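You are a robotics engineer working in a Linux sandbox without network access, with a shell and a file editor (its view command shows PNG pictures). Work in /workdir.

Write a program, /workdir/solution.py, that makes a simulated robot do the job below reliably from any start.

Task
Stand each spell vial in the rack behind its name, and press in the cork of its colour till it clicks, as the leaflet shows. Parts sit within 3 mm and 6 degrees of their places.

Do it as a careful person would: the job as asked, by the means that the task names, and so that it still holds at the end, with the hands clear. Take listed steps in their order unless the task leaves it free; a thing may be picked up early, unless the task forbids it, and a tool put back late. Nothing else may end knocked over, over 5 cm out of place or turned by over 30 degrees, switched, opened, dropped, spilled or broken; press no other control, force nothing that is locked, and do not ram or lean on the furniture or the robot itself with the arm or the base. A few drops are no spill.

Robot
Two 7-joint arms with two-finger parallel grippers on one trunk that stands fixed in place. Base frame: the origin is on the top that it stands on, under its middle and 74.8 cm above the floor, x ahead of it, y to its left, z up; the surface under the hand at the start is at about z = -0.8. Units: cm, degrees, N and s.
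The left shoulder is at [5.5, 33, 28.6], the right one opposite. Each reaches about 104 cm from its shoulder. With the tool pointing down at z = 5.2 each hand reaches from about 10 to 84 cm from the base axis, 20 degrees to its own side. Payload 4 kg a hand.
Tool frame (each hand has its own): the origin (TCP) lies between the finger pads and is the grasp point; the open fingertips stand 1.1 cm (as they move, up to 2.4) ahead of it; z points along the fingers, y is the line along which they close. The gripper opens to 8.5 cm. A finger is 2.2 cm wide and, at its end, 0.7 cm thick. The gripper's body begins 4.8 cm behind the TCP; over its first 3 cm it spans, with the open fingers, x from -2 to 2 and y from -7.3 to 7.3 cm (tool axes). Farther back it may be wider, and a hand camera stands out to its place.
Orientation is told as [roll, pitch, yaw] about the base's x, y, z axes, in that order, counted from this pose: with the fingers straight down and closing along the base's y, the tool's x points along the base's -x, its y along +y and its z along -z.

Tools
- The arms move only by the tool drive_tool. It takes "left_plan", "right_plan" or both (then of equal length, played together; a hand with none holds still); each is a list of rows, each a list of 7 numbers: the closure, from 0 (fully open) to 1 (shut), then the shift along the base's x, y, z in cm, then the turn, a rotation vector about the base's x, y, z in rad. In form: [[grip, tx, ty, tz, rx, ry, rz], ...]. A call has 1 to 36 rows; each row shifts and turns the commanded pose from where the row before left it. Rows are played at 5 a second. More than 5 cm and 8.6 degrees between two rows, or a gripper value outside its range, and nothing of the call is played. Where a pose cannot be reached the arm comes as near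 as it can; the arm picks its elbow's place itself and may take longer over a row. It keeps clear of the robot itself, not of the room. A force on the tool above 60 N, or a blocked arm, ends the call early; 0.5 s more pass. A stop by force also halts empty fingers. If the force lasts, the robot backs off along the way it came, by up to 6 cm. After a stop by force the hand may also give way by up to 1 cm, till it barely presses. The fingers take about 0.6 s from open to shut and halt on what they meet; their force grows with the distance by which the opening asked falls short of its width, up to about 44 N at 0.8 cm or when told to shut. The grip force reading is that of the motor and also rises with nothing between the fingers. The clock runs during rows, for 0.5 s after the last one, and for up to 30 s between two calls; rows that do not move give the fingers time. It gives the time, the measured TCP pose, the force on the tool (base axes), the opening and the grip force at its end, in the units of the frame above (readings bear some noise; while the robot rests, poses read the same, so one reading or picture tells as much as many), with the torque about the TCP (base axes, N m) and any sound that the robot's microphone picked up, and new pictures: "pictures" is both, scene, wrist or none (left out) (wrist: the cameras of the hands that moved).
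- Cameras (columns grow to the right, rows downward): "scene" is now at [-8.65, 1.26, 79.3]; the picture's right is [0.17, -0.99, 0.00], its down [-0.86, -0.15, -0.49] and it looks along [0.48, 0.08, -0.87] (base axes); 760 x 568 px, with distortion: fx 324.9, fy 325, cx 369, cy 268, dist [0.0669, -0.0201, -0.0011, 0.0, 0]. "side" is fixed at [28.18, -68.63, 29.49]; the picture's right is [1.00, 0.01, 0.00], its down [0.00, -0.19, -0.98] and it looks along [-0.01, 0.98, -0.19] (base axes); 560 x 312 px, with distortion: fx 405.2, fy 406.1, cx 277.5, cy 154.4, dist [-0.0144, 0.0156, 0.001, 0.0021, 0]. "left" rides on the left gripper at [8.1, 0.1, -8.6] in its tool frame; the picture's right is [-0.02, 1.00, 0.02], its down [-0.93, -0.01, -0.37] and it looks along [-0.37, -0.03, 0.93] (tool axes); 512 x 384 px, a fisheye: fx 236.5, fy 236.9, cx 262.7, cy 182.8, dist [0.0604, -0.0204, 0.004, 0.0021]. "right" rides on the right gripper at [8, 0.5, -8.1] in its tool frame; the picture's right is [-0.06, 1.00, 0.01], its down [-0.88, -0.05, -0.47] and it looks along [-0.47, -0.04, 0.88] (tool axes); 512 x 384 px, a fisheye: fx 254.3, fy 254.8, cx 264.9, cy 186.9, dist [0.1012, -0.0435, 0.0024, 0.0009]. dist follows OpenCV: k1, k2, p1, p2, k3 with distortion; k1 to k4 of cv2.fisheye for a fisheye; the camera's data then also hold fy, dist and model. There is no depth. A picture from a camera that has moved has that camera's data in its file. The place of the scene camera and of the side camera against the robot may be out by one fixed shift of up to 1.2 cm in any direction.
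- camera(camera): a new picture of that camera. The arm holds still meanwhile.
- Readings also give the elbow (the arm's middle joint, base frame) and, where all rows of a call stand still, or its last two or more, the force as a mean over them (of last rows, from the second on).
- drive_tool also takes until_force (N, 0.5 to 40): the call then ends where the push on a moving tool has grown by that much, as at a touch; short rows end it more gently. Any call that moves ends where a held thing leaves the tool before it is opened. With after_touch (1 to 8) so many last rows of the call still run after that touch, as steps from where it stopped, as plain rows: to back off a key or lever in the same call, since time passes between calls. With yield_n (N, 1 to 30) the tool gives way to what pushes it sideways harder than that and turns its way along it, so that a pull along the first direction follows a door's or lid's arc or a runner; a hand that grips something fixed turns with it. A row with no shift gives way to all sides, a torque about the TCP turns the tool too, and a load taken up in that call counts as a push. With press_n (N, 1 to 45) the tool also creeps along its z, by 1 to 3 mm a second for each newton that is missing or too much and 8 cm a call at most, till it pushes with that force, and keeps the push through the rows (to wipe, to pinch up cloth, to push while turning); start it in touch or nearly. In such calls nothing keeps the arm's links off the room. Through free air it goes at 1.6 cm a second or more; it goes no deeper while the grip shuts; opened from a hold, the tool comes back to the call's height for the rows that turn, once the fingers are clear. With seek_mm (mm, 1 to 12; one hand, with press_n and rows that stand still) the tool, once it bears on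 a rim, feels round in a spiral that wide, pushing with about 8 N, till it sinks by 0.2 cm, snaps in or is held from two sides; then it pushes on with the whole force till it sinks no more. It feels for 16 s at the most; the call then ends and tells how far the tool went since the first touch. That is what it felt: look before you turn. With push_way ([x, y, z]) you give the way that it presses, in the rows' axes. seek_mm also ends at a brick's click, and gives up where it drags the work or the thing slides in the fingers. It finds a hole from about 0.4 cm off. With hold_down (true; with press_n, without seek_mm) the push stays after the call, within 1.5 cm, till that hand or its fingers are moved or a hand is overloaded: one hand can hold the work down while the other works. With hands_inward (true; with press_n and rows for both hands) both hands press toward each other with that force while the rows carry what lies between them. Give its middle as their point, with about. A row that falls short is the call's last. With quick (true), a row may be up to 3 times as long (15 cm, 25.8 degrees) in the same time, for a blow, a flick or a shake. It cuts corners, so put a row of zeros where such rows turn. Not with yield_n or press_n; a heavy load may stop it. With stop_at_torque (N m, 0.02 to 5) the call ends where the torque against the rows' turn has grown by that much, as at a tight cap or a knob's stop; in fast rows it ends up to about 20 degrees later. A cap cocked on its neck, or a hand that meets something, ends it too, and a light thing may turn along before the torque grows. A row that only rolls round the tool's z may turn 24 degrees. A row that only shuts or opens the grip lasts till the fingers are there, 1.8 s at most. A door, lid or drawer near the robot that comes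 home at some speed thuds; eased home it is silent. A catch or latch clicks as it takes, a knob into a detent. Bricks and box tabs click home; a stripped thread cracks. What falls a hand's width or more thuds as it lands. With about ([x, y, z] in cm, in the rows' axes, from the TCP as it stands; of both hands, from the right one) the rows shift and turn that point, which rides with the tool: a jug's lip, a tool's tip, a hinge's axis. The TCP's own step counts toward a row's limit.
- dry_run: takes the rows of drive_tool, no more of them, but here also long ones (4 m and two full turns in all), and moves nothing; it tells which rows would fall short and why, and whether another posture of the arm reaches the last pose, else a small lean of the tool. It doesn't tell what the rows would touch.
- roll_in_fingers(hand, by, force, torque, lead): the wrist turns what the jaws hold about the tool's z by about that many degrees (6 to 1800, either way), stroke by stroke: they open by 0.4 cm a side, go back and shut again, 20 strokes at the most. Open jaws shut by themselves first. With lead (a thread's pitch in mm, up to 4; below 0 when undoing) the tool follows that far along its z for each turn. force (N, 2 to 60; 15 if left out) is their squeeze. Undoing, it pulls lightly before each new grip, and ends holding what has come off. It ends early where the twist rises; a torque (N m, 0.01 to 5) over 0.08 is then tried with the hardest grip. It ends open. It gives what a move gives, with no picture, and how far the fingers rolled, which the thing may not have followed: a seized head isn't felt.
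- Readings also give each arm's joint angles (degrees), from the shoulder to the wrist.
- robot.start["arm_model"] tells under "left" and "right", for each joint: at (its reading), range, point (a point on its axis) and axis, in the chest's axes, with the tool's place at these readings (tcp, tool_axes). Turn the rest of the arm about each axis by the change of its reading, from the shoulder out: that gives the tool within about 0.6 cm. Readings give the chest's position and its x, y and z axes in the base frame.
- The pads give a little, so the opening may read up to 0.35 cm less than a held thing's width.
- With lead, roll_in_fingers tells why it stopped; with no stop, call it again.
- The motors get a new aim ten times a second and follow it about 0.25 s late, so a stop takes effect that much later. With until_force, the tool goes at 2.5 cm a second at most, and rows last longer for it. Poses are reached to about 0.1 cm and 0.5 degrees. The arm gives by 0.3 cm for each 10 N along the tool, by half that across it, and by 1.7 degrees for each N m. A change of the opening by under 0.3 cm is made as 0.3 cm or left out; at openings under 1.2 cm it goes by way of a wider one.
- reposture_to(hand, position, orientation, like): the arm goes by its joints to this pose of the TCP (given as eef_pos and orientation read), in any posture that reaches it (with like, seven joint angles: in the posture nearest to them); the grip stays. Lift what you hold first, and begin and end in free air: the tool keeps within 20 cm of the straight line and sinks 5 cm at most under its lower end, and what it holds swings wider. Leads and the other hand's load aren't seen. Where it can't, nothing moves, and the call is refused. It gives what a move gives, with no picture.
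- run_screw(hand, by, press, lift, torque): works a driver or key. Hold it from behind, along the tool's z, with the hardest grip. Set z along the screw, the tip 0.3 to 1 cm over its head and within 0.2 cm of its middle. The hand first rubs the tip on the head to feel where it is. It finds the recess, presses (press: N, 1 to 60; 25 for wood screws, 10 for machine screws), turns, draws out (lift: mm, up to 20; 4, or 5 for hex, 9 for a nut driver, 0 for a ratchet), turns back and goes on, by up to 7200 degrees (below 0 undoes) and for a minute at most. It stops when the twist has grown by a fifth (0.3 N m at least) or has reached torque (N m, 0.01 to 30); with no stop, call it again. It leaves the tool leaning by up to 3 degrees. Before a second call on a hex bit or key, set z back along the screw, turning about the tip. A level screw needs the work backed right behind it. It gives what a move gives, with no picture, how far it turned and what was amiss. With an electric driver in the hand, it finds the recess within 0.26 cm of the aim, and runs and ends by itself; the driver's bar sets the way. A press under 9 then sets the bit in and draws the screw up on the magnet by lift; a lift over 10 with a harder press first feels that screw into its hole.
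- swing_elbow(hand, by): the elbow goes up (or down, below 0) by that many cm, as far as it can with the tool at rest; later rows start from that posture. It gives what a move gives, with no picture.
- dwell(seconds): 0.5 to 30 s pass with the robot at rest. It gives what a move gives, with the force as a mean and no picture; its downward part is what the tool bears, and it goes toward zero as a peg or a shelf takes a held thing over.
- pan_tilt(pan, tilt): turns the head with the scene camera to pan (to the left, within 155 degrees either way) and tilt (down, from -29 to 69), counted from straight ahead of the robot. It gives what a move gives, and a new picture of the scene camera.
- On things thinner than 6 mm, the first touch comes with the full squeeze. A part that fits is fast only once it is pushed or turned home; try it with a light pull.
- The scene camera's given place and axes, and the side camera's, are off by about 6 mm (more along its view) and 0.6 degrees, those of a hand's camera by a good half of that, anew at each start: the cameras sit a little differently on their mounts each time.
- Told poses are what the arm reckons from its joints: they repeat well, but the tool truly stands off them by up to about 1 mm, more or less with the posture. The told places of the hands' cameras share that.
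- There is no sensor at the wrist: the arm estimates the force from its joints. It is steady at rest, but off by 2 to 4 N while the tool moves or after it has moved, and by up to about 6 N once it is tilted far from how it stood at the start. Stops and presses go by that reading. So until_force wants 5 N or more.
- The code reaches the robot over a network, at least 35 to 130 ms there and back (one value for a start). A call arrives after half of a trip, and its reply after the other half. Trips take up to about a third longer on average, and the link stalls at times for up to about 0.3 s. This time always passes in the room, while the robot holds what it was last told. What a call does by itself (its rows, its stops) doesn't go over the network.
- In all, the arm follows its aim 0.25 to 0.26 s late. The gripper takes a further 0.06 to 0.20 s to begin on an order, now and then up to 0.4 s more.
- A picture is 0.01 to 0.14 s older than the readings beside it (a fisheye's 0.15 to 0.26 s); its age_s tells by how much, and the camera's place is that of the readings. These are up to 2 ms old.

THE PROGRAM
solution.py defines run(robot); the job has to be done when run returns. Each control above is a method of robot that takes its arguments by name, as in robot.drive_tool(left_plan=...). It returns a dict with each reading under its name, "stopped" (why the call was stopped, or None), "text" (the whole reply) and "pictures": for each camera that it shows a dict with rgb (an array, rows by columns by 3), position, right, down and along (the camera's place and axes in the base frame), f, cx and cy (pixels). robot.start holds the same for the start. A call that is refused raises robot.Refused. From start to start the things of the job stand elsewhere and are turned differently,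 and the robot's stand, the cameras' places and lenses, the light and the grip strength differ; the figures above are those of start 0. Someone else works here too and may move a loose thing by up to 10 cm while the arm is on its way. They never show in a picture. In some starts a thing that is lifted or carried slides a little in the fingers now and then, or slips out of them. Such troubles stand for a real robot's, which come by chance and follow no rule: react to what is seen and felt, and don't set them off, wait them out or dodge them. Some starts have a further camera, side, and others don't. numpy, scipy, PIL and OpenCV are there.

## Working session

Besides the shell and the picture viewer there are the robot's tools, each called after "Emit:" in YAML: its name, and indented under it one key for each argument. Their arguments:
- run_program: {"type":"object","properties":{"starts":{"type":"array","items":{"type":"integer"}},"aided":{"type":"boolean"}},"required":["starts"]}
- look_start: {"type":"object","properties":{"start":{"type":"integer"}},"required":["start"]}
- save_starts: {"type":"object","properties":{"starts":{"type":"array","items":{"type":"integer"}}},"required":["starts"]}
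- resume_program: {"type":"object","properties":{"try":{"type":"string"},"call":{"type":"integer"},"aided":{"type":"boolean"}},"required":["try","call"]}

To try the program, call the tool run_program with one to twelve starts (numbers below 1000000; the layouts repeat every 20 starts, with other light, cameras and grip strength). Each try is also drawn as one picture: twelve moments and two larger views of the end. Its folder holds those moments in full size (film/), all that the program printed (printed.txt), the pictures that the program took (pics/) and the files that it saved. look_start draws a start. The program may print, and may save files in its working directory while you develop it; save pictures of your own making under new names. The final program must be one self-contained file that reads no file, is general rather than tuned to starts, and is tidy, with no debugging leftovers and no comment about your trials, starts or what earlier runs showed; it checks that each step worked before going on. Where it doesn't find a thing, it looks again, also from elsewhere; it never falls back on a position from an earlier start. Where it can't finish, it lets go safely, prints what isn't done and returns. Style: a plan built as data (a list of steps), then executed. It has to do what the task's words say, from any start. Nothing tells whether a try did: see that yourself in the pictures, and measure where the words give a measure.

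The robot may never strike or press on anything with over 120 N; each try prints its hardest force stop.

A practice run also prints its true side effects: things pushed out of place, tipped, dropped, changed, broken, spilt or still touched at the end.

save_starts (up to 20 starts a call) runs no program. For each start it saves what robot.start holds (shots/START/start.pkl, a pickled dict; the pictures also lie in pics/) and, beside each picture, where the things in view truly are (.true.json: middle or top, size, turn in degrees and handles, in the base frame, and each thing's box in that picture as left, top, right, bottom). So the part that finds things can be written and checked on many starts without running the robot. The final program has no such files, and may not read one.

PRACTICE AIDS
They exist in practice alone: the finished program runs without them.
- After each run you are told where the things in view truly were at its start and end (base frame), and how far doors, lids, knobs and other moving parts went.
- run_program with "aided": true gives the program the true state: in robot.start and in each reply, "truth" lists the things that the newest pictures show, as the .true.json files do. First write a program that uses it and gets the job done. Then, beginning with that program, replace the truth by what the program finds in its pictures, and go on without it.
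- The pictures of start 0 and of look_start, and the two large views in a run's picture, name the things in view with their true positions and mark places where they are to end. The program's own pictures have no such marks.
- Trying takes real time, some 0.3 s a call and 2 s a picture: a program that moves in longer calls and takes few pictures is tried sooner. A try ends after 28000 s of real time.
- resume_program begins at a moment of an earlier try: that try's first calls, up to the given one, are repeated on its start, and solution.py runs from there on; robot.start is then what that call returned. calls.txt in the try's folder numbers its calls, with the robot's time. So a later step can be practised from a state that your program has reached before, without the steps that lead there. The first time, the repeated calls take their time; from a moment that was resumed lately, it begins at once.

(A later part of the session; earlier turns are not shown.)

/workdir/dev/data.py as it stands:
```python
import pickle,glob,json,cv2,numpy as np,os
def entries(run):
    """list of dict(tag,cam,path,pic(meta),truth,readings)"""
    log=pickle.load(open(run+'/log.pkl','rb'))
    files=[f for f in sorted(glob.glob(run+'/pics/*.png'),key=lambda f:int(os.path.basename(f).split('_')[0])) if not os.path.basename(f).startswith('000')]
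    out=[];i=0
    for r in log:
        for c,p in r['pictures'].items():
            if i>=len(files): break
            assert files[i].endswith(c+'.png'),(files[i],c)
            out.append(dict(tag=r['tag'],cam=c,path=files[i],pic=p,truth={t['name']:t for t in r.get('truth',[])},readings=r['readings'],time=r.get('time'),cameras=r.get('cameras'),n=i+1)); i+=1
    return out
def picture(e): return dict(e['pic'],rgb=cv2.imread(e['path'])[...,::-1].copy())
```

View /workdir/runs/033_start1085/film.png

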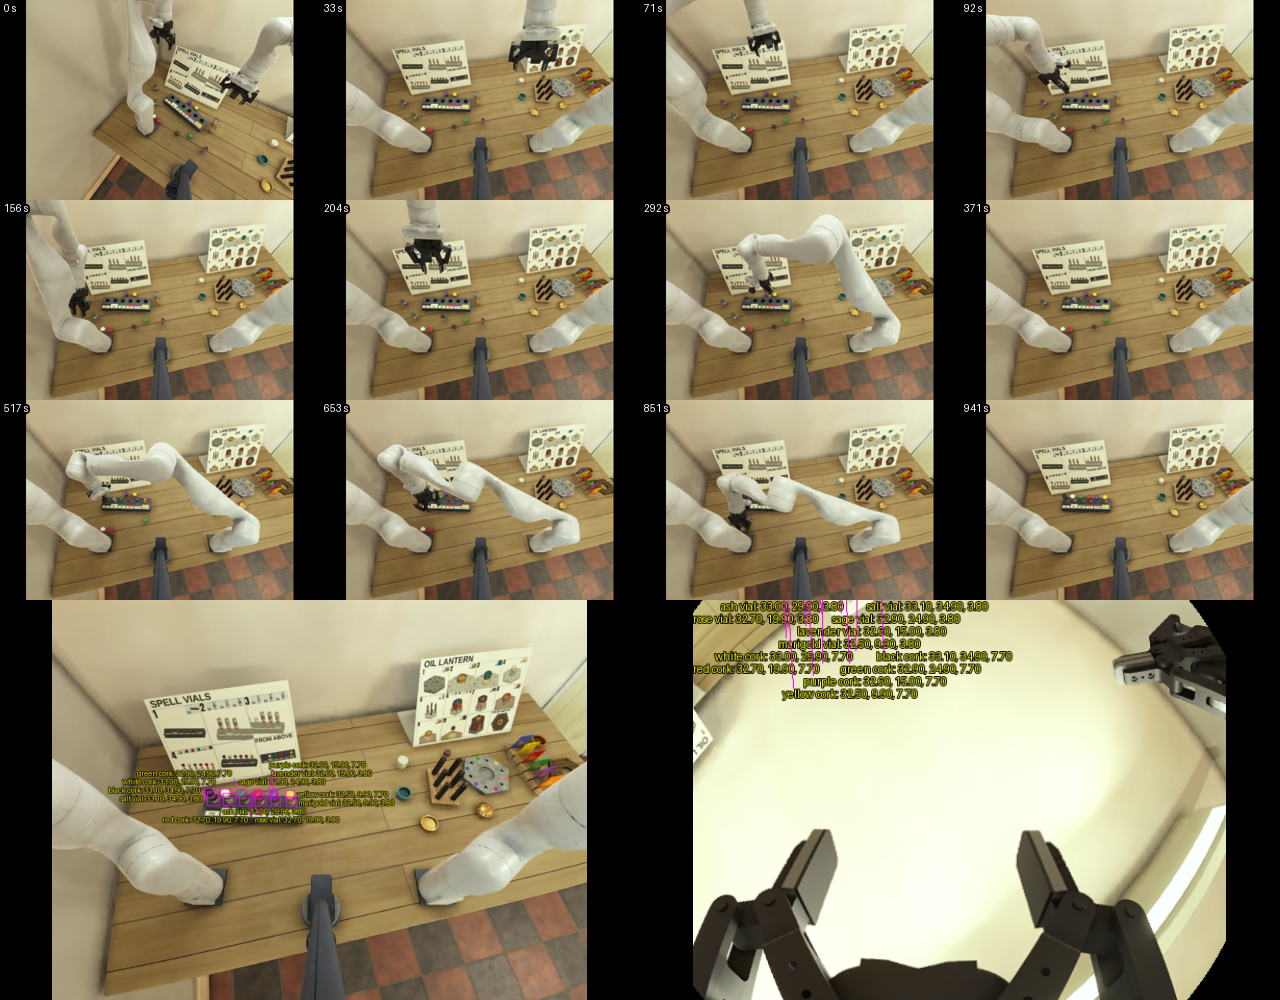

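```bash
cd /workdir && ls runs/033_start1085 && head -c 1500 runs/033_start1085/calls.txt && echo ... && awk '{print}' runs/033_start1085/calls.txt | sed -n 195,330p | cut -c1-150
```

```text
calls.txt
film
film.png
pics
printed.txt
solution.py
1 2.2 s reposture_to
2 6.2 s reposture_to
3 20.7 s reposture_to
4 24.6 s reposture_to
5 26.2 s pan_tilt
6 32.7 s reposture_to
7 34.8 s reposture_to
8 34.9 s dry_run
9 36.5 s drive_tool
10 38.4 s drive_tool
11 38.5 s dry_run
12 40.8 s drive_tool
13 40.9 s dry_run
14 42.9 s drive_tool
15 44.8 s drive_tool
16 45.1 s dry_run
17 47.6 s drive_tool
18 49.6 s drive_tool
19 49.7 s dry_run
20 52.1 s drive_tool
21 54.4 s drive_tool
22 56.2 s drive_tool
23 57.9 s drive_tool
24 60.4 s reposture_to
25 64.4 s reposture_to
26 68.3 s reposture_to
27 70.5 s reposture_to
28 70.6 s dry_run
29 71.9 s drive_tool
30 73.1 s drive_tool
31 74.2 s drive_tool
32 75.6 s drive_tool
33 75.7 s dry_run
34 76.8 s drive_tool
35 77.6 s drive_tool
36 78.3 s drive_tool
37 79.9 s drive_tool
38 80.0 s dry_run
39 81.1 s drive_tool
40 82.1 s drive_tool
41 83.0 s drive_tool
42 84.0 s drive_tool
43 85.5 s drive_tool
44 85.6 s dry_run
45 86.8 s drive_tool
46 87.7 s drive_tool
47 88.7 s drive_tool
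48 89.6 s drive_tool
49 90.6 s drive_tool
50 92.3 s drive_tool
51 92.4 s dry_run
52 93.6 s drive_tool
53 94.5 s drive_tool
54 95.6 s drive_tool
55 96.5 s drive_tool
56 97.5 s drive_tool
57 98.4 s drive_tool
58 99.4 s drive_tool
59 100.3 s drive_tool
60 101.3 s drive_tool
61 102.8 s drive_tool
62 132.8 s dry_run
63 134.4 s drive_tool
64 135.4 s drive_tool
65 136.4 s drive_tool
66 137.5 s drive_tool
67 138.4 s drive_tool
68 139.4 s drive_tool
69 140.3 s drive_tool
70 141.3 s drive_tool
71 142.2 s drive_tool
72 143.3 s drive_tool
...
195 394.7 s drive_tool
196 395.6 s drive_tool
197 396.6 s drive_tool
198 397.5 s drive_tool
199 398.5 s drive_tool
200 399.4 s drive_tool
201 400.4 s drive_tool
202 401.3 s drive_tool
203 402.7 s drive_tool
204 408.5 s drive_tool
205 409.9 s drive_tool
206 411.0 s drive_tool
207 411.1 s dry_run
208 412.3 s drive_tool
209 413.3 s drive_tool
210 414.2 s drive_tool
211 415.1 s drive_tool
212 416.1 s drive_tool
213 417.1 s drive_tool
214 418.0 s drive_tool
215 419.0 s drive_tool
216 419.9 s drive_tool
217 420.9 s drive_tool
218 421.8 s drive_tool
219 422.8 s drive_tool
220 423.7 s drive_tool
221 424.7 s drive_tool
222 425.6 s drive_tool
223 426.6 s drive_tool
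224 427.5 s drive_tool
225 428.5 s drive_tool
226 429.4 s drive_tool
227 430.6 s drive_tool
228 431.5 s drive_tool
229 433.3 s drive_tool
230 435.1 s drive_tool
231 437.1 s drive_tool
232 444.3 s drive_tool
233 445.6 s drive_tool
234 447.2 s drive_tool
235 448.2 s dry_run
236 449.7 s drive_tool
237 450.6 s swing_elbow
238 451.5 s drive_tool
239 453.1 s swing_elbow
240 454.2 s drive_tool
241 456.0 s drive_tool
242 463.0 s drive_tool
243 464.4 s drive_tool
244 465.6 s drive_tool
245 465.7 s dry_run
246 467.0 s drive_tool
247 468.2 s drive_tool
248 469.9 s drive_tool
249 472.5 s drive_tool
250 476.5 s drive_tool
251 477.6 s drive_tool
252 479.2 s drive_tool
253 481.4 s drive_tool
254 482.1 s drive_tool
255 485.4 s reposture_to
256 489.4 s reposture_to
257 493.3 s reposture_to
258 495.5 s reposture_to
259 495.5 s dry_run
260 497.1 s drive_tool
261 498.6 s drive_tool
262 500.6 s drive_tool
263 506.2 s drive_tool
264 507.6 s drive_tool
265 508.8 s drive_tool
266 508.9 s dry_run
267 511.6 s drive_tool
268 513.9 s drive_tool
269 516.6 s drive_tool
270 519.5 s drive_tool
271 520.7 s drive_tool
272 522.2 s drive_tool
273 524.0 s drive_tool
274 526.5 s reposture_to
275 530.5 s reposture_to
276 534.5 s reposture_to
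277 536.6 s reposture_to
278 536.7 s dry_run
279 538.2 s drive_tool
280 539.2 s drive_tool
281 540.1 s drive_tool
282 541.1 s drive_tool
283 542.0 s drive_tool
284 543.0 s drive_tool
285 544.0 s drive_tool
286 544.9 s drive_tool
287 545.9 s drive_tool
288 546.8 s drive_tool
289 547.8 s drive_tool
290 548.7 s drive_tool
291 549.6 s drive_tool
292 550.6 s drive_tool
293 551.5 s drive_tool
294 552.5 s drive_tool
295 553.5 s drive_tool
296 554.4 s drive_tool
297 555.4 s drive_tool
298 556.3 s drive_tool
299 557.3 s drive_tool
300 558.2 s drive_tool
301 559.6 s drive_tool
302 561.0 s drive_tool
303 561.7 s drive_tool
304 563.7 s drive_tool
305 564.7 s drive_tool
306 565.6 s drive_tool
307 567.0 s drive_tool
308 568.9 s drive_tool
309 569.9 s drive_tool
310 570.6 s drive_tool
311 585.0 s reposture_to
312 589.0 s reposture_to
313 594.8 s reposture_to
314 597.0 s reposture_to
315 597.0 s dry_run
316 598.8 s drive_tool
317 601.1 s drive_tool
318 606.2 s drive_tool
319 607.6 s drive_tool
320 608.7 s drive_tool
321 608.8 s dry_run
322 610.8 s drive_tool
323 612.9 s drive_tool
324 615.4 s drive_tool
325 618.3 s drive_tool
326 619.5 s drive_tool
327 621.0 s drive_tool
328 621.2 s dry_run
329 624.4 s drive_tool
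330 626.3 s drive_tool
```

```bash
cd /workdir && cat dev/harness.py && cat dev/u1.py && cat dev/tr.sh dev/ev.sh && diff old/solution_32of32.py solution.py
```

```text
# ================= practice harness (not part of the final program)
import pickle as _pk, sys as _sys, time as _time
_LOG, _TR, _OUT, _J = [], {}, [], []
_ELB = []
_FAULTS = dict(globals().get("_FAULTS", {}))


def _say(*a):
    t = _J[0].link.readings.get("time") if _J else 0
    _OUT.append(f"{t:6.1f} " + " ".join(map(str, a)))


def _stack():
    f, out, item = _sys._getframe(2), [], None
    while f:
        if isinstance(f.f_locals.get("self"), Job):
            out.append(f.f_code.co_name)
            item = item or f.f_locals.get("item") or f.f_locals.get("cork")
        f = f.f_back
    return ".".join(out[::-1]), (tuple(item) if item else None)


def _true(item):
    t = _TR.get(title(item)[4:])
    return t and (np.array(t["centre"], float), t["tilt"], t["yaw"])


def _err(item, part):
    t = _true(item)
    return "" if not t else f"err {(part.at(HEIGHT[item.kind] / 2) - t[0]).round(2)} tilt {t[1]}"


_call = Link.call


def _logged(self, control, **a):
    try:
        r = _call(self, control, **a)
    except Trouble as e:
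        _say("REFUSED", e)
        raise
    tag = _stack()
    ex = [l for l in r["text"].split("\n") if not l.startswith(("left_", "right_", "chest", "head", "time", "left joints", "right joints"))]
    ex = [e for e in ex if e != "every row is in reach" and "changed by as much as was asked" not in e]
    if control == "swing_elbow":
        ex = [e for e in ex if "out of reach" not in e]
    _ELB.append(max((np.array(r[a.hand + "_elbow"]) - a.shoulder) @ heading(75 * a.side) for a in _J[0].arms[1:]) if "left_elbow" in r else -99)
    if ex:
        _say("   ", control, tag[0], [e[:260] for e in ex])
    if r["pictures"]:
        for t in r.get("truth") or []:
            o = _TR.get(t["name"])
            held = _J[0].arm.load is not None or tag[0].endswith("let_go")
            if o and np.linalg.norm(np.subtract(o["centre"], t["centre"])) > .35 and not (held and tag[1] and title(Item(*tag[1]))[4:] == t["name"]):
                _say("MOVED", t["name"], o["centre"], "->", t["centre"], "tilt", t["tilt"], "yaw", t["yaw"], tag[0])
            _TR[t["name"]] = t
        _LOG.append(dict(r, pictures={c: {k: v for k, v in p.items() if k != "rgb"} for c, p in r["pictures"].items()}, tag=tag,
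                         readings={k: v for k, v in self.readings.items() if k.startswith(("left", "right"))},
                         cameras={a.hand: (a.camera.mount, a.camera.gains) for a in _J[0].arms}))
    return r


Link.call = _logged


def _wrap(cls, name, after):
    inner = getattr(cls, name)

    def f(self, *a, **k):
        t0 = _time.process_time()
        r = inner(self, *a, **k)
        after(self, r, _time.process_time() - t0, *a, **k)
        return r
    setattr(cls, name, f)


def _after_learn(b, r, dt, views):
    t = _TR.get("vial rack")
    _say("learn", b.rack, "true", t and (t["centre"], t["yaw"], t["foot_top_z"]), "sides", b.sides.round(), len(views), "views", "%.1fs" % dt)
    _say("   ", *[(f"{100 * ratings(views, b.loose[i])[i.name]:.0f}" + (f"/{apart(_true(i)[0], b.loose[i].core):.1f}" if _true(i) else "")) if i in b.loose else "MISS" for i in VIALS + CORKS])


def _after_search(b, r, dt, items, views, middle, reach, least, on_rack=False):
    if reach in (9, 20, 22, 45):
        for i in items:
            p = b.loose.get(i)
            _say("search", i.name, i.kind, "%.1fs" % dt, p and (p.core.round(1), p.lean, round(bearing(p.axis)), round(ratings(views, p)[i.name], 2), _err(i, p)))


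def _after_pick(j, r, dt, item):
    a = j.arm
    _say("picked", item.name, item.kind, a.hand, a.pose.pos.round(1), round(a.pose.yaw), round(a.pose.tilt), "gap", a.reading("finger_gap"), "q", np.round(a.reading("joint angles")))
    fault = _FAULTS.pop(tuple(item), None)
    if fault:
        fault(j, item)


_wrap(Bench, "learn", _after_learn)
_wrap(Bench, "search", _after_search)
_wrap(Bench, "confirm", lambda b, p, dt, i, views, *a, **k: _say("   confirm", len(_LOG), i.name, i.kind, "%.2f" % belief(views[-1:], p, i.name), _err(i, p)))
_wrap(Job, "pick", _after_pick)
_wrap(Job, "check_load", lambda j, s, dt, i, v: _say("   load", len(_LOG), "slide %.2f" % s, _err(i, j.arm.pose.to_base(j.arm.load)), "gap", j.arm.reading("finger_gap")))
_wrap(Job, "check_seated", lambda j, s, dt, i, v, *a: _say("   seated", len(_LOG), "%.2f" % belief([v], refine([v], j.bench.seat(i), i.name, .3), i.name), _err(i, j.bench.seat(i))))
_wrap(Arm, "touch", lambda a, r, dt, path: _say("   touch", r, "above end %.2f" % (a.pose.pos[2] - path[-1].pos[2]), a.reading("contact_force")))
_wrap(Arm, "fold", lambda a, r, dt, az, bends: _say("   fold", a.hand, bends, np.round(a.reading("joint angles"))))
_wrap(Job, "__init__", lambda j, *a: _J.append(j))
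_run, _print = run, print


def print(*a):
    _say("PRINT", *a)
    if "All" in str(a) or "Not done" in str(a):
        _print(*[str(x)[:110] for x in a])


def run(robot):
    for t in robot.start.get("truth") or []:
        _TR[t["name"]] = t
    try:
        _run(robot)
    finally:
        _say("ELBOW most outward %.1f" % max(_ELB))
        _pk.dump(_LOG, open("log.pkl", "wb"))
        open("trace.txt", "w").write("\n".join(_OUT) + "\n")


def belief(views, part, name):
    return beliefs(views, part)[name]
# replay of an unaided run from its saved pictures
import sys; sys.path.insert(0,'/workdir/dev')
from lib import *
import json
def replay(run,twin):
    L=pickle.load(open(f'/workdir/runs/{twin}/log.pkl','rb')); mount={}
    for h in('left','right'):
        e=[e for e in L if h in e['pictures']][3]; r=e['readings']; ro,t,y=r[h+'_orientation']; P=Pose(np.array(r[h+'_eef_pos']),y,t,ro)
        c=e['pictures'][h]; mount[h]=P.axes.T@np.transpose([c['right'],c['down'],c['along']]),(np.array(c['position'])-P.pos)@P.axes
    cams={h:Camera() for h in mount}; V={}
    for f in sorted(glob.glob(f'/workdir/runs/{run}/pics/*.json')):
        n,h=int(f.split('/')[-1][:3]),f.split('_')[-1][:-5]
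        if not n: continue
        d=json.load(open(f)); d['rgb']=cv2.imread(f[:-4]+'png')[...,::-1]
        if h=='scene': scene=View(d,Camera()); continue
        v=V[n]=View(d,cams[h]); ax=np.transpose([d['right'],d['down'],d['along']])@mount[h][0].T; pos=np.array(d['position'])-ax@mount[h][1]
        m,hf,_=hand_boxes(FULL_GAP if len(V)<=10 else PICK_GAP)
        for a,b in zip(m,hf):
            if a[2]>-5: v.hide(pos+(a+CORN*b)@ax.T)
    _,rack=spot_rack(scene,Frame(np.array([35,0,RACK_HEIGHT]),-90),35,range(-180,180,3))
    _,lf=spot_leaflet([scene],Frame(rack.at(0,16,-RACK_HEIGHT),rack.yaw),16,range(-30,31,3),.7)
    b=Bench(rack,lf,body_spheres(Job(FakeRobot(0)).arms)); b.learn(list(V.values())[:10])
    [v.remount() for v in V.values()]
    return b,V
if __name__=='__main__':
  for s,name,ns in((48112,'sage',(307,312)),(618031,'rose',(395,399))):
    b,V=replay(f'022_start{s}',f'023_start{s}'); it=Item(name,'cork'); p0=b.loose[it]; pickle.dump((b,{n:V[n] for n in ns}),open(f'/tmp/b{s}.pkl','wb'))
    print(s,p0,b.first_score[it])
    for n in ns:
        vs=b.evidence[it]+[V[n]]; b.refresh(it,V[n]); p=b.loose[it]; vs=[v.without(b.things(it)) for v in vs]
        print(' ',n,p.lean,p.core.round(2),round(bearing(p.axis)),'standing',[round(float(ratings(x,p0)[name]),2) for x in [[v] for v in vs]+[vs]],'chosen',[round(float(ratings(x,p)[name]),2) for x in [[v] for v in vs]+[vs]],[(v.place-p0.core).round().tolist() for v in vs])
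        print('    ',breakdown(V[n],p0,name))
#!/bin/bash
# usage: tr.sh run [from to]
sed 's/np.float64//g;s/np.str_//g;s/array//g;s/  */ /g' /workdir/runs/$1/trace.txt | awk -v a=${2:-0} -v b=${3:-99999} '$1>=a && $1<=b' | cut -c1-${W:-200}
#!/bin/bash
# events of a run
/workdir/dev/tr.sh $1 ${2:-0} ${3:-99999} | grep "FAULT\|MOVED\|search.*((\|PRINT\|REFUSED\|blocked\|leant\|ELBOW${G:+\\|$G}" | grep -v "grooved\|forced drop" | awk '{k=$2 $3 $4 $5; if(k!=p || $2!="PRINT") print; p=k}' | sed 's/fit\.//;s/Item(name=//;s/, kind=/ /;s/find.look_at.approach//;s/ yaw [-0-9.]*//;s/[()\x27]//g' | cut -c1-${C:-130}
467a468,481
> def read_order(views, rack):
>     """Where along the rack each name's hole is, told by the coloured patch beside the name.
> 
>     Glare bleaches the patches, so only how they differ from each other counts.
>     """
>     points = rack.at(HOLE_U[:, None] + spread(1.5, 0.5), np.mean(PATCH_V))
>     samples = [np.where(view.shows(points)[..., None] > 0.99, view.colours(points), np.nan) for view in views]
>     patches = np.nanmedian(np.hstack(samples), axis=1)
>     if np.isnan(patches).any():
>         raise Trouble("the rack's names are not all to be seen")
>     paints = np.array([np.mean(SHADES[COLOUR_OF[name]], axis=0) for name in NAMES])
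>     return dict(zip(NAMES, HOLE_U[linear_sum_assignment(-paints @ patches.T)[1]]))
> 
> 
958a973
>         self.upset = False          # whether anything may have fallen
985a1001
>         """A part that has been handled is somewhere near a place, with any lean."""
989c1005
<         self.last_seen[item] = place
---
>         self.last_seen[item], self.upset = place, True
993,994c1009,1010
<         self.letdowns[item].append(self.loose[item].core)
<         self.forget(item, self.loose[item].core)
---
>         self.last_seen[item] = self.loose.pop(item).core
>         self.letdowns[item].append(self.last_seen[item])
1035d1050
<         self.rack, likenesses = rack, 0
1040,1043c1055
<         for view in views:
<             patches = view.colours(rack.at(HOLE_U[:, None] + spread(1.5, 0.5), np.mean(PATCH_V)))
<             likenesses = likenesses + np.array([likeness(patches, "band", n).mean(1) for n in NAMES])
<         self.hole_u = dict(zip(NAMES, HOLE_U[linear_sum_assignment(-likenesses)[1]]))
---
>         self.rack, self.hole_u = rack, read_order(views, rack)
1093a1106
>         uncaused = part.lean != 0 and not self.upset
1098c1111
<         return 0.9 ** (tipped + max(strayed, 0) / 2 + letdowns)
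---
>         return 0.9 ** (tipped + uncaused + max(strayed, 0) / 2 + letdowns)
1184c1197,1198
<     free = min(free, (bench.wall_distance(elbows) - ELBOW_ROOM) / 4 + 0.4)
---
>     drift = 0.4 * max(abs(pose.tilt) - 20, 0)       # of the elbow, when the hand is much tilted
>     free = min(free, (bench.wall_distance(elbows) - ELBOW_ROOM - drift) / 4 + 0.4)
```

```bash
cd /workdir && cp solution.py old/solution_12of12b.py && cp -r src old/src7 && cat src/[1-6]*.py dev/harness.py > solution.py && sed -n 330,504p runs/033_start1085/calls.txt | grep -v "drive_tool" | tr '\n' ';'
```

```text
342 640.4 s dry_run;350 672.9 s dwell;351 673.4 s dry_run;357 683.9 s dry_run;359 688.5 s swing_elbow;360 688.6 s dry_run;363 694.5 s swing_elbow;365 697.6 s swing_elbow;367 701.4 s swing_elbow;368 701.4 s dry_run;370 704.1 s swing_elbow;372 712.0 s swing_elbow;373 712.1 s dry_run;378 723.2 s swing_elbow;379 723.2 s dry_run;386 735.9 s dry_run;397 750.7 s dry_run;402 761.6 s dry_run;409 774.3 s dry_run;411 778.2 s swing_elbow;421 790.2 s dry_run;426 801.3 s dry_run;433 813.9 s dry_run;444 827.7 s dry_run;446 830.7 s dry_run;448 834.5 s dry_run;456 855.0 s dwell;457 855.3 s dry_run;463 869.1 s dry_run;465 871.6 s dry_run;470 879.8 s dry_run;473 888.8 s dry_run;478 899.6 s dry_run;485 912.1 s dry_run;498 928.2 s dry_run;500 930.5 s dry_run;503 936.6 s reposture_to;504 940.6 s reposture_to;
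```

Emit:
run_program:
  starts: [1085,1003,1150]
  aided: true

```text
start 1085: the program ran to its end; ended at 958 s after 507 calls; force stops 0; side effects: none; picture: runs/034_start1085/film.png
truly, at the start (base frame, cm): salt vial middle [13.8, 45.5, 2.8], turned 117.0 degrees; ash vial middle [37.4, 3.2, 2.8], turned 92.0 degrees; sage vial middle [22.0, 40.7, 2.8], turned -163.0 degrees; rose vial middle [18.7, -1.2, 2.8], turned -64.0 degrees; lavender vial middle [31.4, 50.3, 2.8], turned -96.0 degrees; marigold vial middle [32.2, 1.8, 2.8], turned 131.0 degrees; black cork middle [16.0, 16.3, 0.2], turned -68.0 degrees; white cork middle [14.5, 34.9, 0.2], turned -61.0 degrees; green cork middle [20.4, 9.5, 0.2], turned -81.0 degrees; red cork middle [14.1, 30.2, 0.2], turned -93.0 degrees; purple cork middle [39.6, 23.9, 0.2], turned -111.0 degrees; yellow cork middle [38.9, 18.0, 0.2], turned -96.0 degrees; vial rack middle [31.2, 22.4, 0.8], turned -91.0 degrees; leaflet middle [53.1, 29.8, 12.3], turned -77.0 degrees; candle cup middle [37.5, -28.5, 0.2], turned -105.0 degrees
truly, at the end (base frame, cm): salt vial middle [33.0, 34.9, 3.8], turned 46.0 degrees; ash vial middle [33.0, 29.9, 3.8], turned 31.0 degrees; sage vial middle [32.9, 24.9, 3.8], turned -124.0 degrees; rose vial middle [32.7, 19.9, 3.8], turned -124.0 degrees; lavender vial middle [32.6, 15.0, 3.8], turned -38.0 degrees; marigold vial middle [32.5, 9.9, 3.8], turned -169.0 degrees; black cork middle [33.0, 34.9, 7.7], turned -28.0 degrees; white cork middle [33.0, 29.9, 7.7], turned -146.0 degrees; green cork middle [32.9, 24.9, 7.7], turned -129.0 degrees; red cork middle [32.7, 19.9, 7.7], turned -167.0 degrees; purple cork middle [32.6, 15.0, 7.7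], turned -169.0 degrees; yellow cork middle [32.5, 9.9, 7.7], turned -157.0 degrees
All vials stand corked in the rack.

start 1003: the program ran to its end; ended at 661 s after 340 calls; force stops 0; side effects: none; picture: runs/034_start1003/film.png
truly, at the start (base frame, cm): salt vial middle [5.2, 22.4, 3.3], turned -63.0 degrees; ash vial middle [46.2, -5.6, 3.3], turned -78.0 degrees; sage vial middle [13.6, 27.5, 3.3], turned 160.0 degrees; rose vial middle [18.6, -14.5, 3.3], turned 55.0 degrees; lavender vial middle [30.2, 34.3, 3.3], turned -70.0 degrees; marigold vial middle [45.8, -11.2, 3.3], turned -122.0 degrees; black cork middle [17.3, 9.4, 0.7], turned 37.0 degrees; white cork middle [24.1, 31.6, 0.7], turned 173.0 degrees; green cork middle [18.9, -3.4, 0.7], turned -87.0 degrees; red cork middle [18.7, 14.8, 0.7], turned -117.0 degrees; purple cork middle [38.7, 29.7, 0.7], turned 23.0 degrees; yellow cork middle [45.5, 8.0, 0.7], turned -85.0 degrees; vial rack middle [31.8, 10.2, 1.3], turned -76.0 degrees; leaflet middle [58.6, 13.9, 12.8], turned -76.0 degrees
truly, at the end (base frame, cm): salt vial middle [30.2, 22.8, 4.3], turned -99.0 degrees; ash vial middle [31.4, 17.9, 4.3], turned 162.0 degrees; sage vial middle [32.7, 13.1, 4.3], turned 112.0 degrees; rose vial middle [33.9, 8.2, 4.3], turned 111.0 degrees; lavender vial middle [35.2, 3.4, 4.3], turned -12.0 degrees; marigold vial middle [36.5, -1.5, 4.3], turned -161.0 degrees; black cork middle [30.2, 22.8, 8.1], turned -32.0 degrees; white cork middle [31.4, 17.9, 8.1], turned 105.0 degrees; green cork middle [32.7, 13.1, 8.1], turned -139.0 degrees; red cork middle [33.9, 8.2, 8.1], turned -160.0 degrees; purple cork middle [35.2, 3.4, 8.1], turned -22.0 degrees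; yellow cork middle [36.5, -1.5, 8.1], turned -96.0 degrees
All vials stand corked in the rack.

start 1150: the program ran to its end; ended at 679 s after 345 calls; force stops 0; side effects: none; picture: runs/034_start1150/film.png
truly, at the start (base frame, cm): salt vial middle [22.4, 33.9, 3.4], turned -174.0 degrees; ash vial middle [40.5, -9.2, 3.4], turned -102.0 degrees; sage vial middle [30.5, 33.9, 3.4], turned -86.0 degrees; rose vial middle [34.9, -14.3, 3.4], turned -94.0 degrees; lavender vial middle [40.0, 36.9, 3.4], turned -36.0 degrees; marigold vial middle [32.6, -8.9, 3.4], turned -5.0 degrees; black cork middle [26.0, 12.4, 0.9], turned -75.0 degrees; white cork middle [17.3, 17.5, 0.9], turned -92.0 degrees; green cork middle [29.9, -0.8, 0.9], turned -98.0 degrees; red cork middle [27.3, 27.7, 0.9], turned -53.0 degrees; purple cork middle [44.7, 18.9, 0.9], turned -94.0 degrees; yellow cork middle [44.5, 13.6, 0.9], turned -91.0 degrees; vial rack middle [36.0, 15.4, 1.5], turned -84.0 degrees; leaflet middle [62.5, 8.0, 12.9], turned -81.0 degrees
truly, at the end (base frame, cm): salt vial middle [36.4, 28.0, 4.4], turned 58.0 degrees; ash vial middle [36.9, 23.0, 4.4], turned -161.0 degrees; sage vial middle [37.3, 18.1, 4.4], turned -70.0 degrees; rose vial middle [37.9, 13.1, 4.4], turned -125.0 degrees; lavender vial middle [38.3, 8.1, 4.4], turned 16.0 degrees; marigold vial middle [38.8, 3.1, 4.4], turned -66.0 degrees; black cork middle [36.4, 28.0, 8.3], turned -132.0 degrees; white cork middle [36.9, 23.0, 8.3], turned -149.0 degrees; green cork middle [37.3, 18.1, 8.3], turned -154.0 degrees; red cork middle [37.9, 13.1, 8.3], turned -109.0 degrees; purple cork middle [38.3, 8.1, 8.3], turned -82.0 degrees; yellow cork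 middle [38.8, 3.1, 8.3], turned -48.0 degrees
All vials stand corked in the rack.
```

```bash
cd /workdir && cp old/solution_12of12b.py solution.py; W=210 dev/tr.sh 034_start1085 | grep -v "fold\|confirm\|load\|touch\|seated" | head -60; echo; W=260 dev/tr.sh 034_start1003 | grep -B7 -A6 "PRINT fit"; echo;  W=260 dev/tr.sh 034_start1150 | grep -B7 -A6 "PRINT fit"
```

```text
 103.5 learn Frame(origin=([31.1640282 , 22.41133097, 2.60599932]), yaw=(-91.3411112311607)) true ([31.2, 22.4, 0.8], -91.0, [-1.0, 2.6]) sides [-34. 62.] 10 views 26.1s
 103.5 90/0.1 116/0.0 91/0.0 94/0.1 93/0.1 95/0.1 97/0.1 117/0.1 93/0.1 98/0.1 101/0.1 104/0.1
 158.4 search lavender vial 1.9s (([31.5, 50.3, 4.2]), 0, 0, (0.0), 'err [ 0.06 -0.03 -0.04] tilt 0')
 158.4 search sage vial 1.9s (([22. , 40.7, 4.2]), 0, 0, (0.0), 'err [ 0. -0. -0.04] tilt 0')
 168.9 picked salt vial left [14.5 45.5 8.5] -8 42 gap 2.48 q [ 3. 39. 29. 134. 6. 47. -150.]
 240.2 search salt vial 6.2s (([21.2, 22.7, 4.2]), 0, 0, (1.13), 'err [-0.04 -0.04 -0.04] tilt 0')
 251.3 search marigold cork 1.5s (([39. , 17.9, 0.8]), 0, 0, (0.0), 'err [ 0.05 -0.06 0.01] tilt 0')
 261.4 picked salt vial right [20.8 22.5 8.8] 16 -15 gap 2.48 q [80. 45. -3. 85. 22. 47. 98.]
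 279.2 search rose vial 2.8s (([18.7, -1.3, 4.2]), 0, 0, (0.0), 'err [ 0.03 -0.13 -0.04] tilt 0')
 279.2 search sage cork 2.8s (([20.4, 9.5, 0.8]), 0, 0, (0.0), 'err [-0.04 -0.05 0.01] tilt 0')
 291.6 picked ash vial right [37.5 3.2 8.8] 0 0 gap 2.48 q [ 42. 38. -11. 96. 10. 46. 123.]
 314.9 search ash cork 1.7s (([14.4, 34.8, 0.8]), 0, 0, (0.0), 'err [-0.07 -0.11 0.01] tilt 0')
 314.9 search rose cork 1.7s (([14.1, 30.1, 0.8]), 0, 0, (0.0), 'err [-0.03 -0.06 0.01] tilt 0')
 325.4 picked sage vial right [22. 40.3 8.8] -88 15 gap 2.48 q [ 78. 62. 7. 45. -12. 59. 22.]
 344.4 search marigold vial 2.1s (([32.2, 1.7, 4.2]), 0, 0, (0.0), 'err [-0.01 -0.06 -0.04] tilt 0')
 355.7 picked rose vial right [18.8 -1.2 8.8] 0 0 gap 2.48 q [ 56. 26. -15. 123. 12. 32. 99.]
 420.3 picked lavender vial left [31.6 50.4 8.8] 0 0 gap 2.48 q [ -11. 24. 31. 130. -23. 32. -121.]
 471.3 picked marigold vial left [32.2 1.8 8.9] 0 0 gap 2.48 q [ 35. 33. -22. 111. 19. 40. 113.]
 515.5 picked salt cork right [15.6 16.2 5.4] 0 -15 gap 2.6 q [88. 43. 1. 96. 22. 42. 76.]
 574.3 drive_tool press ['heard: snap']
 597.8 PRINT fit: no arm has a clear way there
 597.8 PRINT fit: no arm has a clear way there
 617.9 picked sage cork right [20.5 9.5 5.4] 0 0 gap 2.56 q [ 70. 38. -2. 105. 2. 37. 108.]
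 646.0 drive_tool press ['heard: snap']
 680.2 picked rose cork right [14.4 29.8 5.2] 136 -25 gap 2.56 q [ 86. 54. 26. 81. -59. 53. -76.]
 680.2 PRINT fit: no arm has a clear way there
 715.2 search rose cork 4.8s (([18.2, 13.6, 0.8]), 0, 0, (1.0), 'err [-0.03 0.03 0.01] tilt 0')
 732.0 picked rose cork right [18.2 13.7 5.3] 0 0 gap 2.56 q [ 66. 43. -15. 98. 15. 42. 92.]
 757.0 drive_tool press ['heard: snap']
 770.5 picked lavender cork right [39.6 23.9 5.3] 8 0 gap 2.56 q [ 54. 63. -16. 51. 15. 68. 121.]
 794.0 drive_tool press ['heard: snap']
 808.8 picked marigold cork right [39.2 18. 5.5] 0 15 gap 2.56 q [ 49. 62. -5. 53. -7. 75. 131.]
 834.0 drive_tool press ['heard: snap']
 870.4 picked ash cork right [15.1 34.8 5.2] 176 -25 gap 2.52 q [ 76. 72. 20. 34. -44. 86. -65.]
 870.4 PRINT fit: no arm has a clear way there
 900.1 search ash cork 4.6s (([15.3, 13.5, 0.8]), 0, 0, (1.12), 'err [-0.04 -0.04 0.01] tilt 0')
 915.5 picked ash cork right [15.2 13.5 5.4] 0 0 gap 2.6 q [ 73. 41. -9. 100. 9. 40. 93.]
 944.6 drive_tool press ['heard: snap']
 958.5 PRINT All vials stand corked in the rack.
 958.5 ELBOW most outward 11.0


 260.0 confirm 27 rose vial 0.86 err [ 0.14 -0.08 0.06] tilt 0
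 266.4 confirm 28 rose vial 1.03 err [ 0.07 -0.08 0.06] tilt 0
 269.1 picked rose vial right [ 35. -14.5 9.4] -24 0 gap 2.48 q [ 42. 24. 12. 123. -9. 33. 133.]
 275.1 load 29 slide 0.00 err [-0.01 -0.02 0.05] tilt 1 gap 2.48
 277.7 load 30 slide 0.00 err [ 0.04 -0.02 0.01] tilt 1 gap 2.48
 279.8 touch True above end 3.19 [0.5, -0.8, 2.0]
 298.4 drive_tool fit.insert ['the right tool went since the first touch: [0.08, -0.11, 0.01]']
 301.7 PRINT fit: the right arm fell short of its goal
 309.2 search rose cork 1.4s (([27.3, 27.7, 1.5]), 0, 0, (0.0), 'err [0.04 0.04 0.01] tilt 0')
 309.2 confirm 32 lavender vial 1.01 err [0.04 0.01 0.06] tilt 0
 317.2 confirm 33 lavender vial 1.02 err [0.05 0. 0.06] tilt 0
 319.9 picked lavender vial right [39.5 36.5 9.4] 32 -25 gap 2.48 q [ 71. 62. 2. 49. 18. 51. 133.]
 339.8 load 34 slide 0.00 err [0.07 0.06 0. ] tilt 0 gap 2.48
 342.4 load 35 slide 0.00 err [-0.03 0.05 0.04] tilt 0 gap 2.48
```

```bash
cd /workdir && for d in runs/*; do s=${d##*start}; if [ -f $d/trace.txt ] && [ $((s%20)) = 5 ]; then echo $d; dev/tr.sh ${d#runs/} | grep "picked ash cork\|picked rose cork\|picked salt vial\|PRINT\|ELBOW\|learn"; fi; done | tail -24 | cut -c1-190; awk '$2>268 && $2<310' runs/034_start1150/calls.txt; echo; for r in 033_start1003 033_start1050 033_start1150; do echo $r; awk '{if($2-p>14) print p, $0; p=$2}' runs/$r/calls.txt; done; grep -l "went since the first touch" runs/*/trace.txt
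```

```text
1475.0 PRINT fit: there is no room for the fingers at the purple cork
1703.4 PRINT All vials stand corked in the rack.
1703.4 ELBOW most outward 0.6
runs/023_start271845
 97.2 learn Frame(origin=([26.75886332, -4.8186192 , 3.16858421]), yaw=(-136.17006042227288)) true ([26.8, -4.9, 1.3], -136.0, [-0.5, 3.1]) sides [-34. 46.] 10 views 24.8s
 156.2 picked salt vial right [30.8 23.7 9.4] -48 0 gap 2.47 q [69. 53. 6. 63. -6. 65. 69.]
 493.9 picked ash cork right [23.9 15.7 5.9] 8 0 gap 2.6 q [ 66. 44. -6. 90. 6. 46. 114.]
 603.6 picked rose cork right [20.2 12.6 6. ] -48 0 gap 2.6 q [73. 40. 0. 99. -0. 41. 60.]
 739.9 PRINT All vials stand corked in the rack.
 739.9 ELBOW most outward 4.4
runs/034_start1085
 103.5 learn Frame(origin=([31.1640282 , 22.41133097, 2.60599932]), yaw=(-91.3411112311607)) true ([31.2, 22.4, 0.8], -91.0, [-1.0, 2.6]) sides [-34. 62.] 10 views 26.1s
 168.9 picked salt vial left [14.5 45.5 8.5] -8 42 gap 2.48 q [ 3. 39. 29. 134. 6. 47. -150.]
 261.4 picked salt vial right [20.8 22.5 8.8] 16 -15 gap 2.48 q [80. 45. -3. 85. 22. 47. 98.]
 597.8 PRINT fit: no arm has a clear way there
 597.8 PRINT fit: no arm has a clear way there
 680.2 picked rose cork right [14.4 29.8 5.2] 136 -25 gap 2.56 q [ 86. 54. 26. 81. -59. 53. -76.]
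 680.2 PRINT fit: no arm has a clear way there
 732.0 picked rose cork right [18.2 13.7 5.3] 0 0 gap 2.56 q [ 66. 43. -15. 98. 15. 42. 92.]
 870.4 picked ash cork right [15.1 34.8 5.2] 176 -25 gap 2.52 q [ 76. 72. 20. 34. -44. 86. -65.]
 870.4 PRINT fit: no arm has a clear way there
 915.5 picked ash cork right [15.2 13.5 5.4] 0 0 gap 2.6 q [ 73. 41. -9. 100. 9. 40. 93.]
 958.5 PRINT All vials stand corked in the rack.
 958.5 ELBOW most outward 11.0
120 269.1 s drive_tool
121 269.3 s dry_run
122 270.7 s drive_tool
123 271.9 s drive_tool
124 273.3 s drive_tool
125 275.1 s drive_tool
126 277.7 s drive_tool
127 279.8 s drive_tool
128 298.4 s drive_tool
129 300.1 s drive_tool
130 301.7 s drive_tool
131 302.7 s drive_tool
132 303.7 s dry_run
133 305.8 s drive_tool
134 307.6 s drive_tool
135 309.2 s drive_tool

033_start1003
7.1 4 21.4 s reposture_to
102.0 61 131.5 s drive_tool
171.1 79 189.7 s drive_tool
033_start1050
6.1 3 20.7 s reposture_to
101.2 59 130.1 s drive_tool
184.0 81 202.6 s drive_tool
033_start1150
7.3 4 21.9 s reposture_to
103.9 60 133.0 s drive_tool
186.2 83 204.8 s drive_tool
runs/009_start0/trace.txt
runs/009_start4/trace.txt
runs/011_start25/trace.txt
runs/011_start28/trace.txt
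runs/011_start56/trace.txt
runs/012_start9/trace.txt
runs/015_start60/trace.txt
runs/015_start61/trace.txt
runs/015_start67/trace.txt
runs/015_start71/trace.txt
runs/015_start72/trace.txt
runs/015_start79/trace.txt
runs/016_start82/trace.txt
runs/016_start84/trace.txt
runs/016_start91/trace.txt
runs/016_start97/trace.txt
runs/016_start99/trace.txt
runs/019_start112/trace.txt
runs/023_start48112/trace.txt
runs/023_start555512/trace.txt
runs/023_start618031/trace.txt
runs/024_start112/trace.txt
runs/034_start1085/trace.txt
runs/034_start1150/trace.txt
```

```bash
cd /workdir && cat dev/p1.py dev/p7.py dev/lib.py dev/ed.py
```

```text
from lib import *
import cam
def bench_of(i):
    job=Job(FakeRobot(i)); tr={**cam.truth(i+20),**cam.truth(i)}
    b=Bench(true_rack(tr),true_leaflet(tr),body_spheres(job.arms)); b.hole_u=dict(zip(NAMES,HOLE_U))
    for it in VIALS+CORKS:
        if title(it)[4:] in tr:
            p=true_part(tr,it); p.core[2]=b.table+CORE[it.kind]; b.loose[it]=p
        else: print('  no truth',it)
    [b.make_room(p.core,ELBOW_ROOM) for p in b.loose.values()]; job.bench=b
    return job,b
def ready(arm,b):
    az=bearing(b.rack.origin-arm.shoulder); got={}
    class L:
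        readings=arm.link.readings
        def call(s,c,**a): got.update(a); return {'stopped':None}
    l=arm.link; arm.link=L(); arm.fold(az,READY_BENDS); arm.link=l
    r,t,y=got['orientation']; return Pose(np.array(got['position']),y,t,r)
if __name__=='__main__':
  for i in map(int,sys.argv[1:]):
    job,b=bench_of(i); out=[]; cur=None; pose=None; T=0
    for a in job.arms: a.parked=True
    for it in VIALS+CORKS:
        if it not in b.loose: b.seated.add(it); continue
        for k in range(4):
            t0=time.time(); n=0; ok=False
            for arm,path in transfers(b,job.arms,it):
                n+=1
                st=pose if arm is cur else ready(arm,b)
                if arm.route(st,path[0],b.room(),PICK_GAP): ok=True; break
            if not ok: out.append(f'FAIL {it} {b.loose[it].core.round()} n={n}'); break
            cur=arm
            for a in job.arms: a.parked=a is not arm
            load=path[1].to_tool(b.loose.pop(it)); ends=seatings(b,arm,it,load); T=max(T,time.time()-t0)
            out.append(f'{arm.hand[0]}{path[1].tilt:+.0f}'+('' if n==1 else f'#{n}')+('' if ends else '>'))
            if ends: b.seated.add(it); pose=ends[0][1].backed(HOVER); break
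            end=next(e for l in RESTS[it.kind] for e in stopovers(b,job.arms,l,arm,it,load))[1]; b.loose[it]=end.to_base(load); pose=end.backed(HOVER)
    print(i,'T%.1f'%T,*out,flush=True)
# Monte Carlo: can the planner recover a dropped part?
from p1 import *
kind=sys.argv[1]; rng=np.random.default_rng(int(sys.argv[2])); res=[]
for i in range(20):
  for rep in range(int(sys.argv[3])):
    job,b=bench_of(i); k=rng.integers(6); it=Item(NAMES[k],kind); ALL=VIALS+CORKS
    for o in ALL[:ALL.index(it)]: b.loose.pop(o,None); b.seated.add(o)
    src=b.loose.pop(it).core; things=b.things()
    while True:
        lean=0; c,s,_=heading(lean)
        p=src+rng.uniform(6,10)*heading(rng.uniform(0,360)); p[2]=b.table+RESTS[kind][lean]; part=Part(kind,p,c*UP+s*heading(rng.uniform(0,360))); sp=part.spheres()
        if (np.linalg.norm(things[:,None,:2]-sp[:,:2],axis=2)-things[:,None,3]-sp[:,3])[things[:,2]<b.table+5].min()>.5 and b.wall_distance(p[None])>2 and b.leaflet.local(p)[1]<0: break
    b.loose[it]=part; b.make_room(p,FINGER_ROOM); out=[]; t0=time.time(); ok=False
    for a in job.arms: a.parked=True
    for n in range(5):
        got=next(((arm,path) for arm,path in itertools.islice(transfers(b,job.arms,it),40) if arm.route(ready(arm,b),path[0],b.room(),PICK_GAP)),None)
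        if not got: break
        arm,path=got; q=b.loose.pop(it); load=path[1].to_tool(q); out.append(f'{arm.hand[0]}{path[1].tilt:+.0f}'+'x'*int(crosswise(path[1],q)))
        if q.lean==0 and seatings(b,arm,it,load): ok=True; break
        q=next(e for l in RESTS[it.kind] for e in stopovers(b,job.arms,l,arm,it,load))[1].to_base(load); c,s,_=heading(q.lean); b.loose[it]=Part(kind,np.r_[q.core[:2],b.table+RESTS[kind][q.lean]],c*UP+s*heading(bearing(q.axis)))
    res.append(ok)
    if not ok: print('FAIL',i,it.name,'lean',lean,'uv',np.round(b.rack.local(p),1),'axis',round(wrap(bearing(part.axis)-b.rack.yaw)),'near %.1f'%min([apart(p,o.core) for j,o in b.loose.items() if j!=it]+[99]),'leaf %.1f'%b.leaflet.local(p)[1],out,'grasps',[len(grasps(b,a,it)) for a in job.arms],'%.0fs'%(time.time()-t0),flush=True)
print(kind,np.mean(res),len(res))
import glob,re,sys,time
for f in sorted(glob.glob('/workdir/src/[1-6]*.py')): exec(compile(open(f).read(),f,'exec'))
from data import *
def save(p,im): cv2.imwrite('/workdir/pics/'+p,np.clip(im,0,255).astype(np.uint8)[...,::-1])
def pose_of(e):
    r=e['readings'];h=e['cam']; roll,tilt,yaw=r[h+'_orientation']; return Pose(np.array(r[h+'_eef_pos'],float),yaw,tilt,roll)
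CORN=np.array(list(itertools.product((-1,1),repeat=3)))
def view_of(e,camera=None):
    v=View(picture(e),camera or Camera())
    if e['cam'] in('left','right'):
        p=pose_of(e); m,h,_=hand_boxes(e['readings'][e['cam']+'_finger_gap'])
        for a,b in zip(m,h):
            if a[2]>-5: v.hide(p.pos+(a+CORN*b)@p.axes.T)
    return v
def true_rack(tr):
    t=tr['vial rack']; return Frame(np.r_[t['centre'][:2],t['foot_top_z'][1]],t['yaw'])
def true_leaflet(tr):
    t=tr['leaflet']; return Frame(np.r_[t['centre'][:2],t['foot_top_z'][0]]-9.5*heading(t['yaw']+90),t['yaw'])
def true_part(tr,item):
    t=tr[title(item)[4:]]; return Part(item.kind,np.r_[t['centre'][:2],(sum(t['foot_top_z'])+t['centre'][2])/3-HEIGHT[item.kind]/2+CORE[item.kind]])
def crop(v,parts,size=(200,240),z=2.5):
    p=parts[0]; c=v.project(p.at(4.0 if p.kind=='vial' else 1.2)); M=np.array([[-z,0,size[0]/2+z*c[0]],[0,-z,size[1]/2+z*c[1]]])
    im=cv2.warpAffine(v.raw*v.camera.gains,M,size,flags=cv2.INTER_CUBIC)
    for p,col in zip(parts,((0,255,255),(255,0,255))):
        (a,_,b),w=probes(v.place,p.at(0)[None],p.axis[None],np.vstack(list(outline(p.kind).values())),0)
        for q in v.project(a[w>.3]): cv2.circle(im,tuple(np.round(M@[*q,1]).astype(int).tolist()),1,col,-1)
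    return im
def sheet(crops,n=8,name='m.png'):
    crops=list(crops)+[crops[0]*0]*(-len(crops)%n); save(name,np.vstack([np.hstack(crops[i:i+n]) for i in range(0,len(crops),n)]))
class FakeRobot:
    def __init__(s,i): s.start=pickle.load(open(f'/workdir/shots/{i}/start.pkl','rb'))

def load_run(run):
    E=entries(run)
    if E[-1]['cameras']: cams={h:Camera(*c) for h,c in E[-1]['cameras'].items()}
    else: cams={h:Camera(*c) for h,c in pickle.load(open('/workdir/dev/cal2.pkl','rb'))[run][0].items()}
    cams['scene']=Camera()
    return E,cams
def breakdown(v,p,name,step=.25):
    o=[]
    for surface,edges in outline(p.kind).items():
        (inner,_,outer),w=probes(v.place,p.at(0)[None],p.axis[None],edges,max(step,1.3/v.scale(p.core)))
        ins=v.colours(inner); out=v.colours(outer); sh=w*v.shows(inner)+1e-9
        c=contrast(ins,out); l=likeness(ins,surface,name); m=lambda x:np.round((sh[...,None]*x).sum((0,1))/sh.sum()).astype(int)
        if sh.sum()>.5: o.append('%s w%.0f c%.2f l%.2f %s/%s'%(surface,sh.sum(),(sh*c).sum()/sh.sum(),(sh*l).sum()/sh.sum(),m(ins),m(out)))
    return ' | '.join(o)


def belief(views, part, name):
    return beliefs(views, part)[name]

def true_pose(views,tr,item,table):
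    """Best-fitting pose with the true middle and lean (the truth doesn't tell which way it leans)."""
    t=tr[title(item)[4:]]; k=item.kind; lean=min(RESTS[k],key=lambda l:abs(l-t['tilt'])); c,s,_=heading(lean)
    axes=np.array([c*UP+s*heading(y) for y in range(0,360,5)]); cores=np.array(t['centre'])+(CORE[k]-HEIGHT[k]/2)*axes
    if abs(cores[0,2]-table-RESTS[k][lean])<.5: cores[:,2]=table+RESTS[k][lean]
    j=rate(views,k,[item.name],cores,axes)[0].argmax(); return Part(k,cores[j],axes[j])
def sub(f,a,b):
    s=open(f).read(); assert s.count(a)==1,(f,a,s.count(a)); open(f,'w').write(s.replace(a,b))
def between(f,a,b,new):
    s=open(f).read(); assert s.count(a)==1,(f,a,s.count(a)); i=s.index(a); j=s.index(b,i+len(a)); open(f,'w').write(s[:i]+new+s[j:])
H,C,P,M,B,J=['/workdir/src/'+x for x in('10_head.py','20_camera.py','30_parts.py','40_motion.py','50_bench.py','60_job.py')]
```

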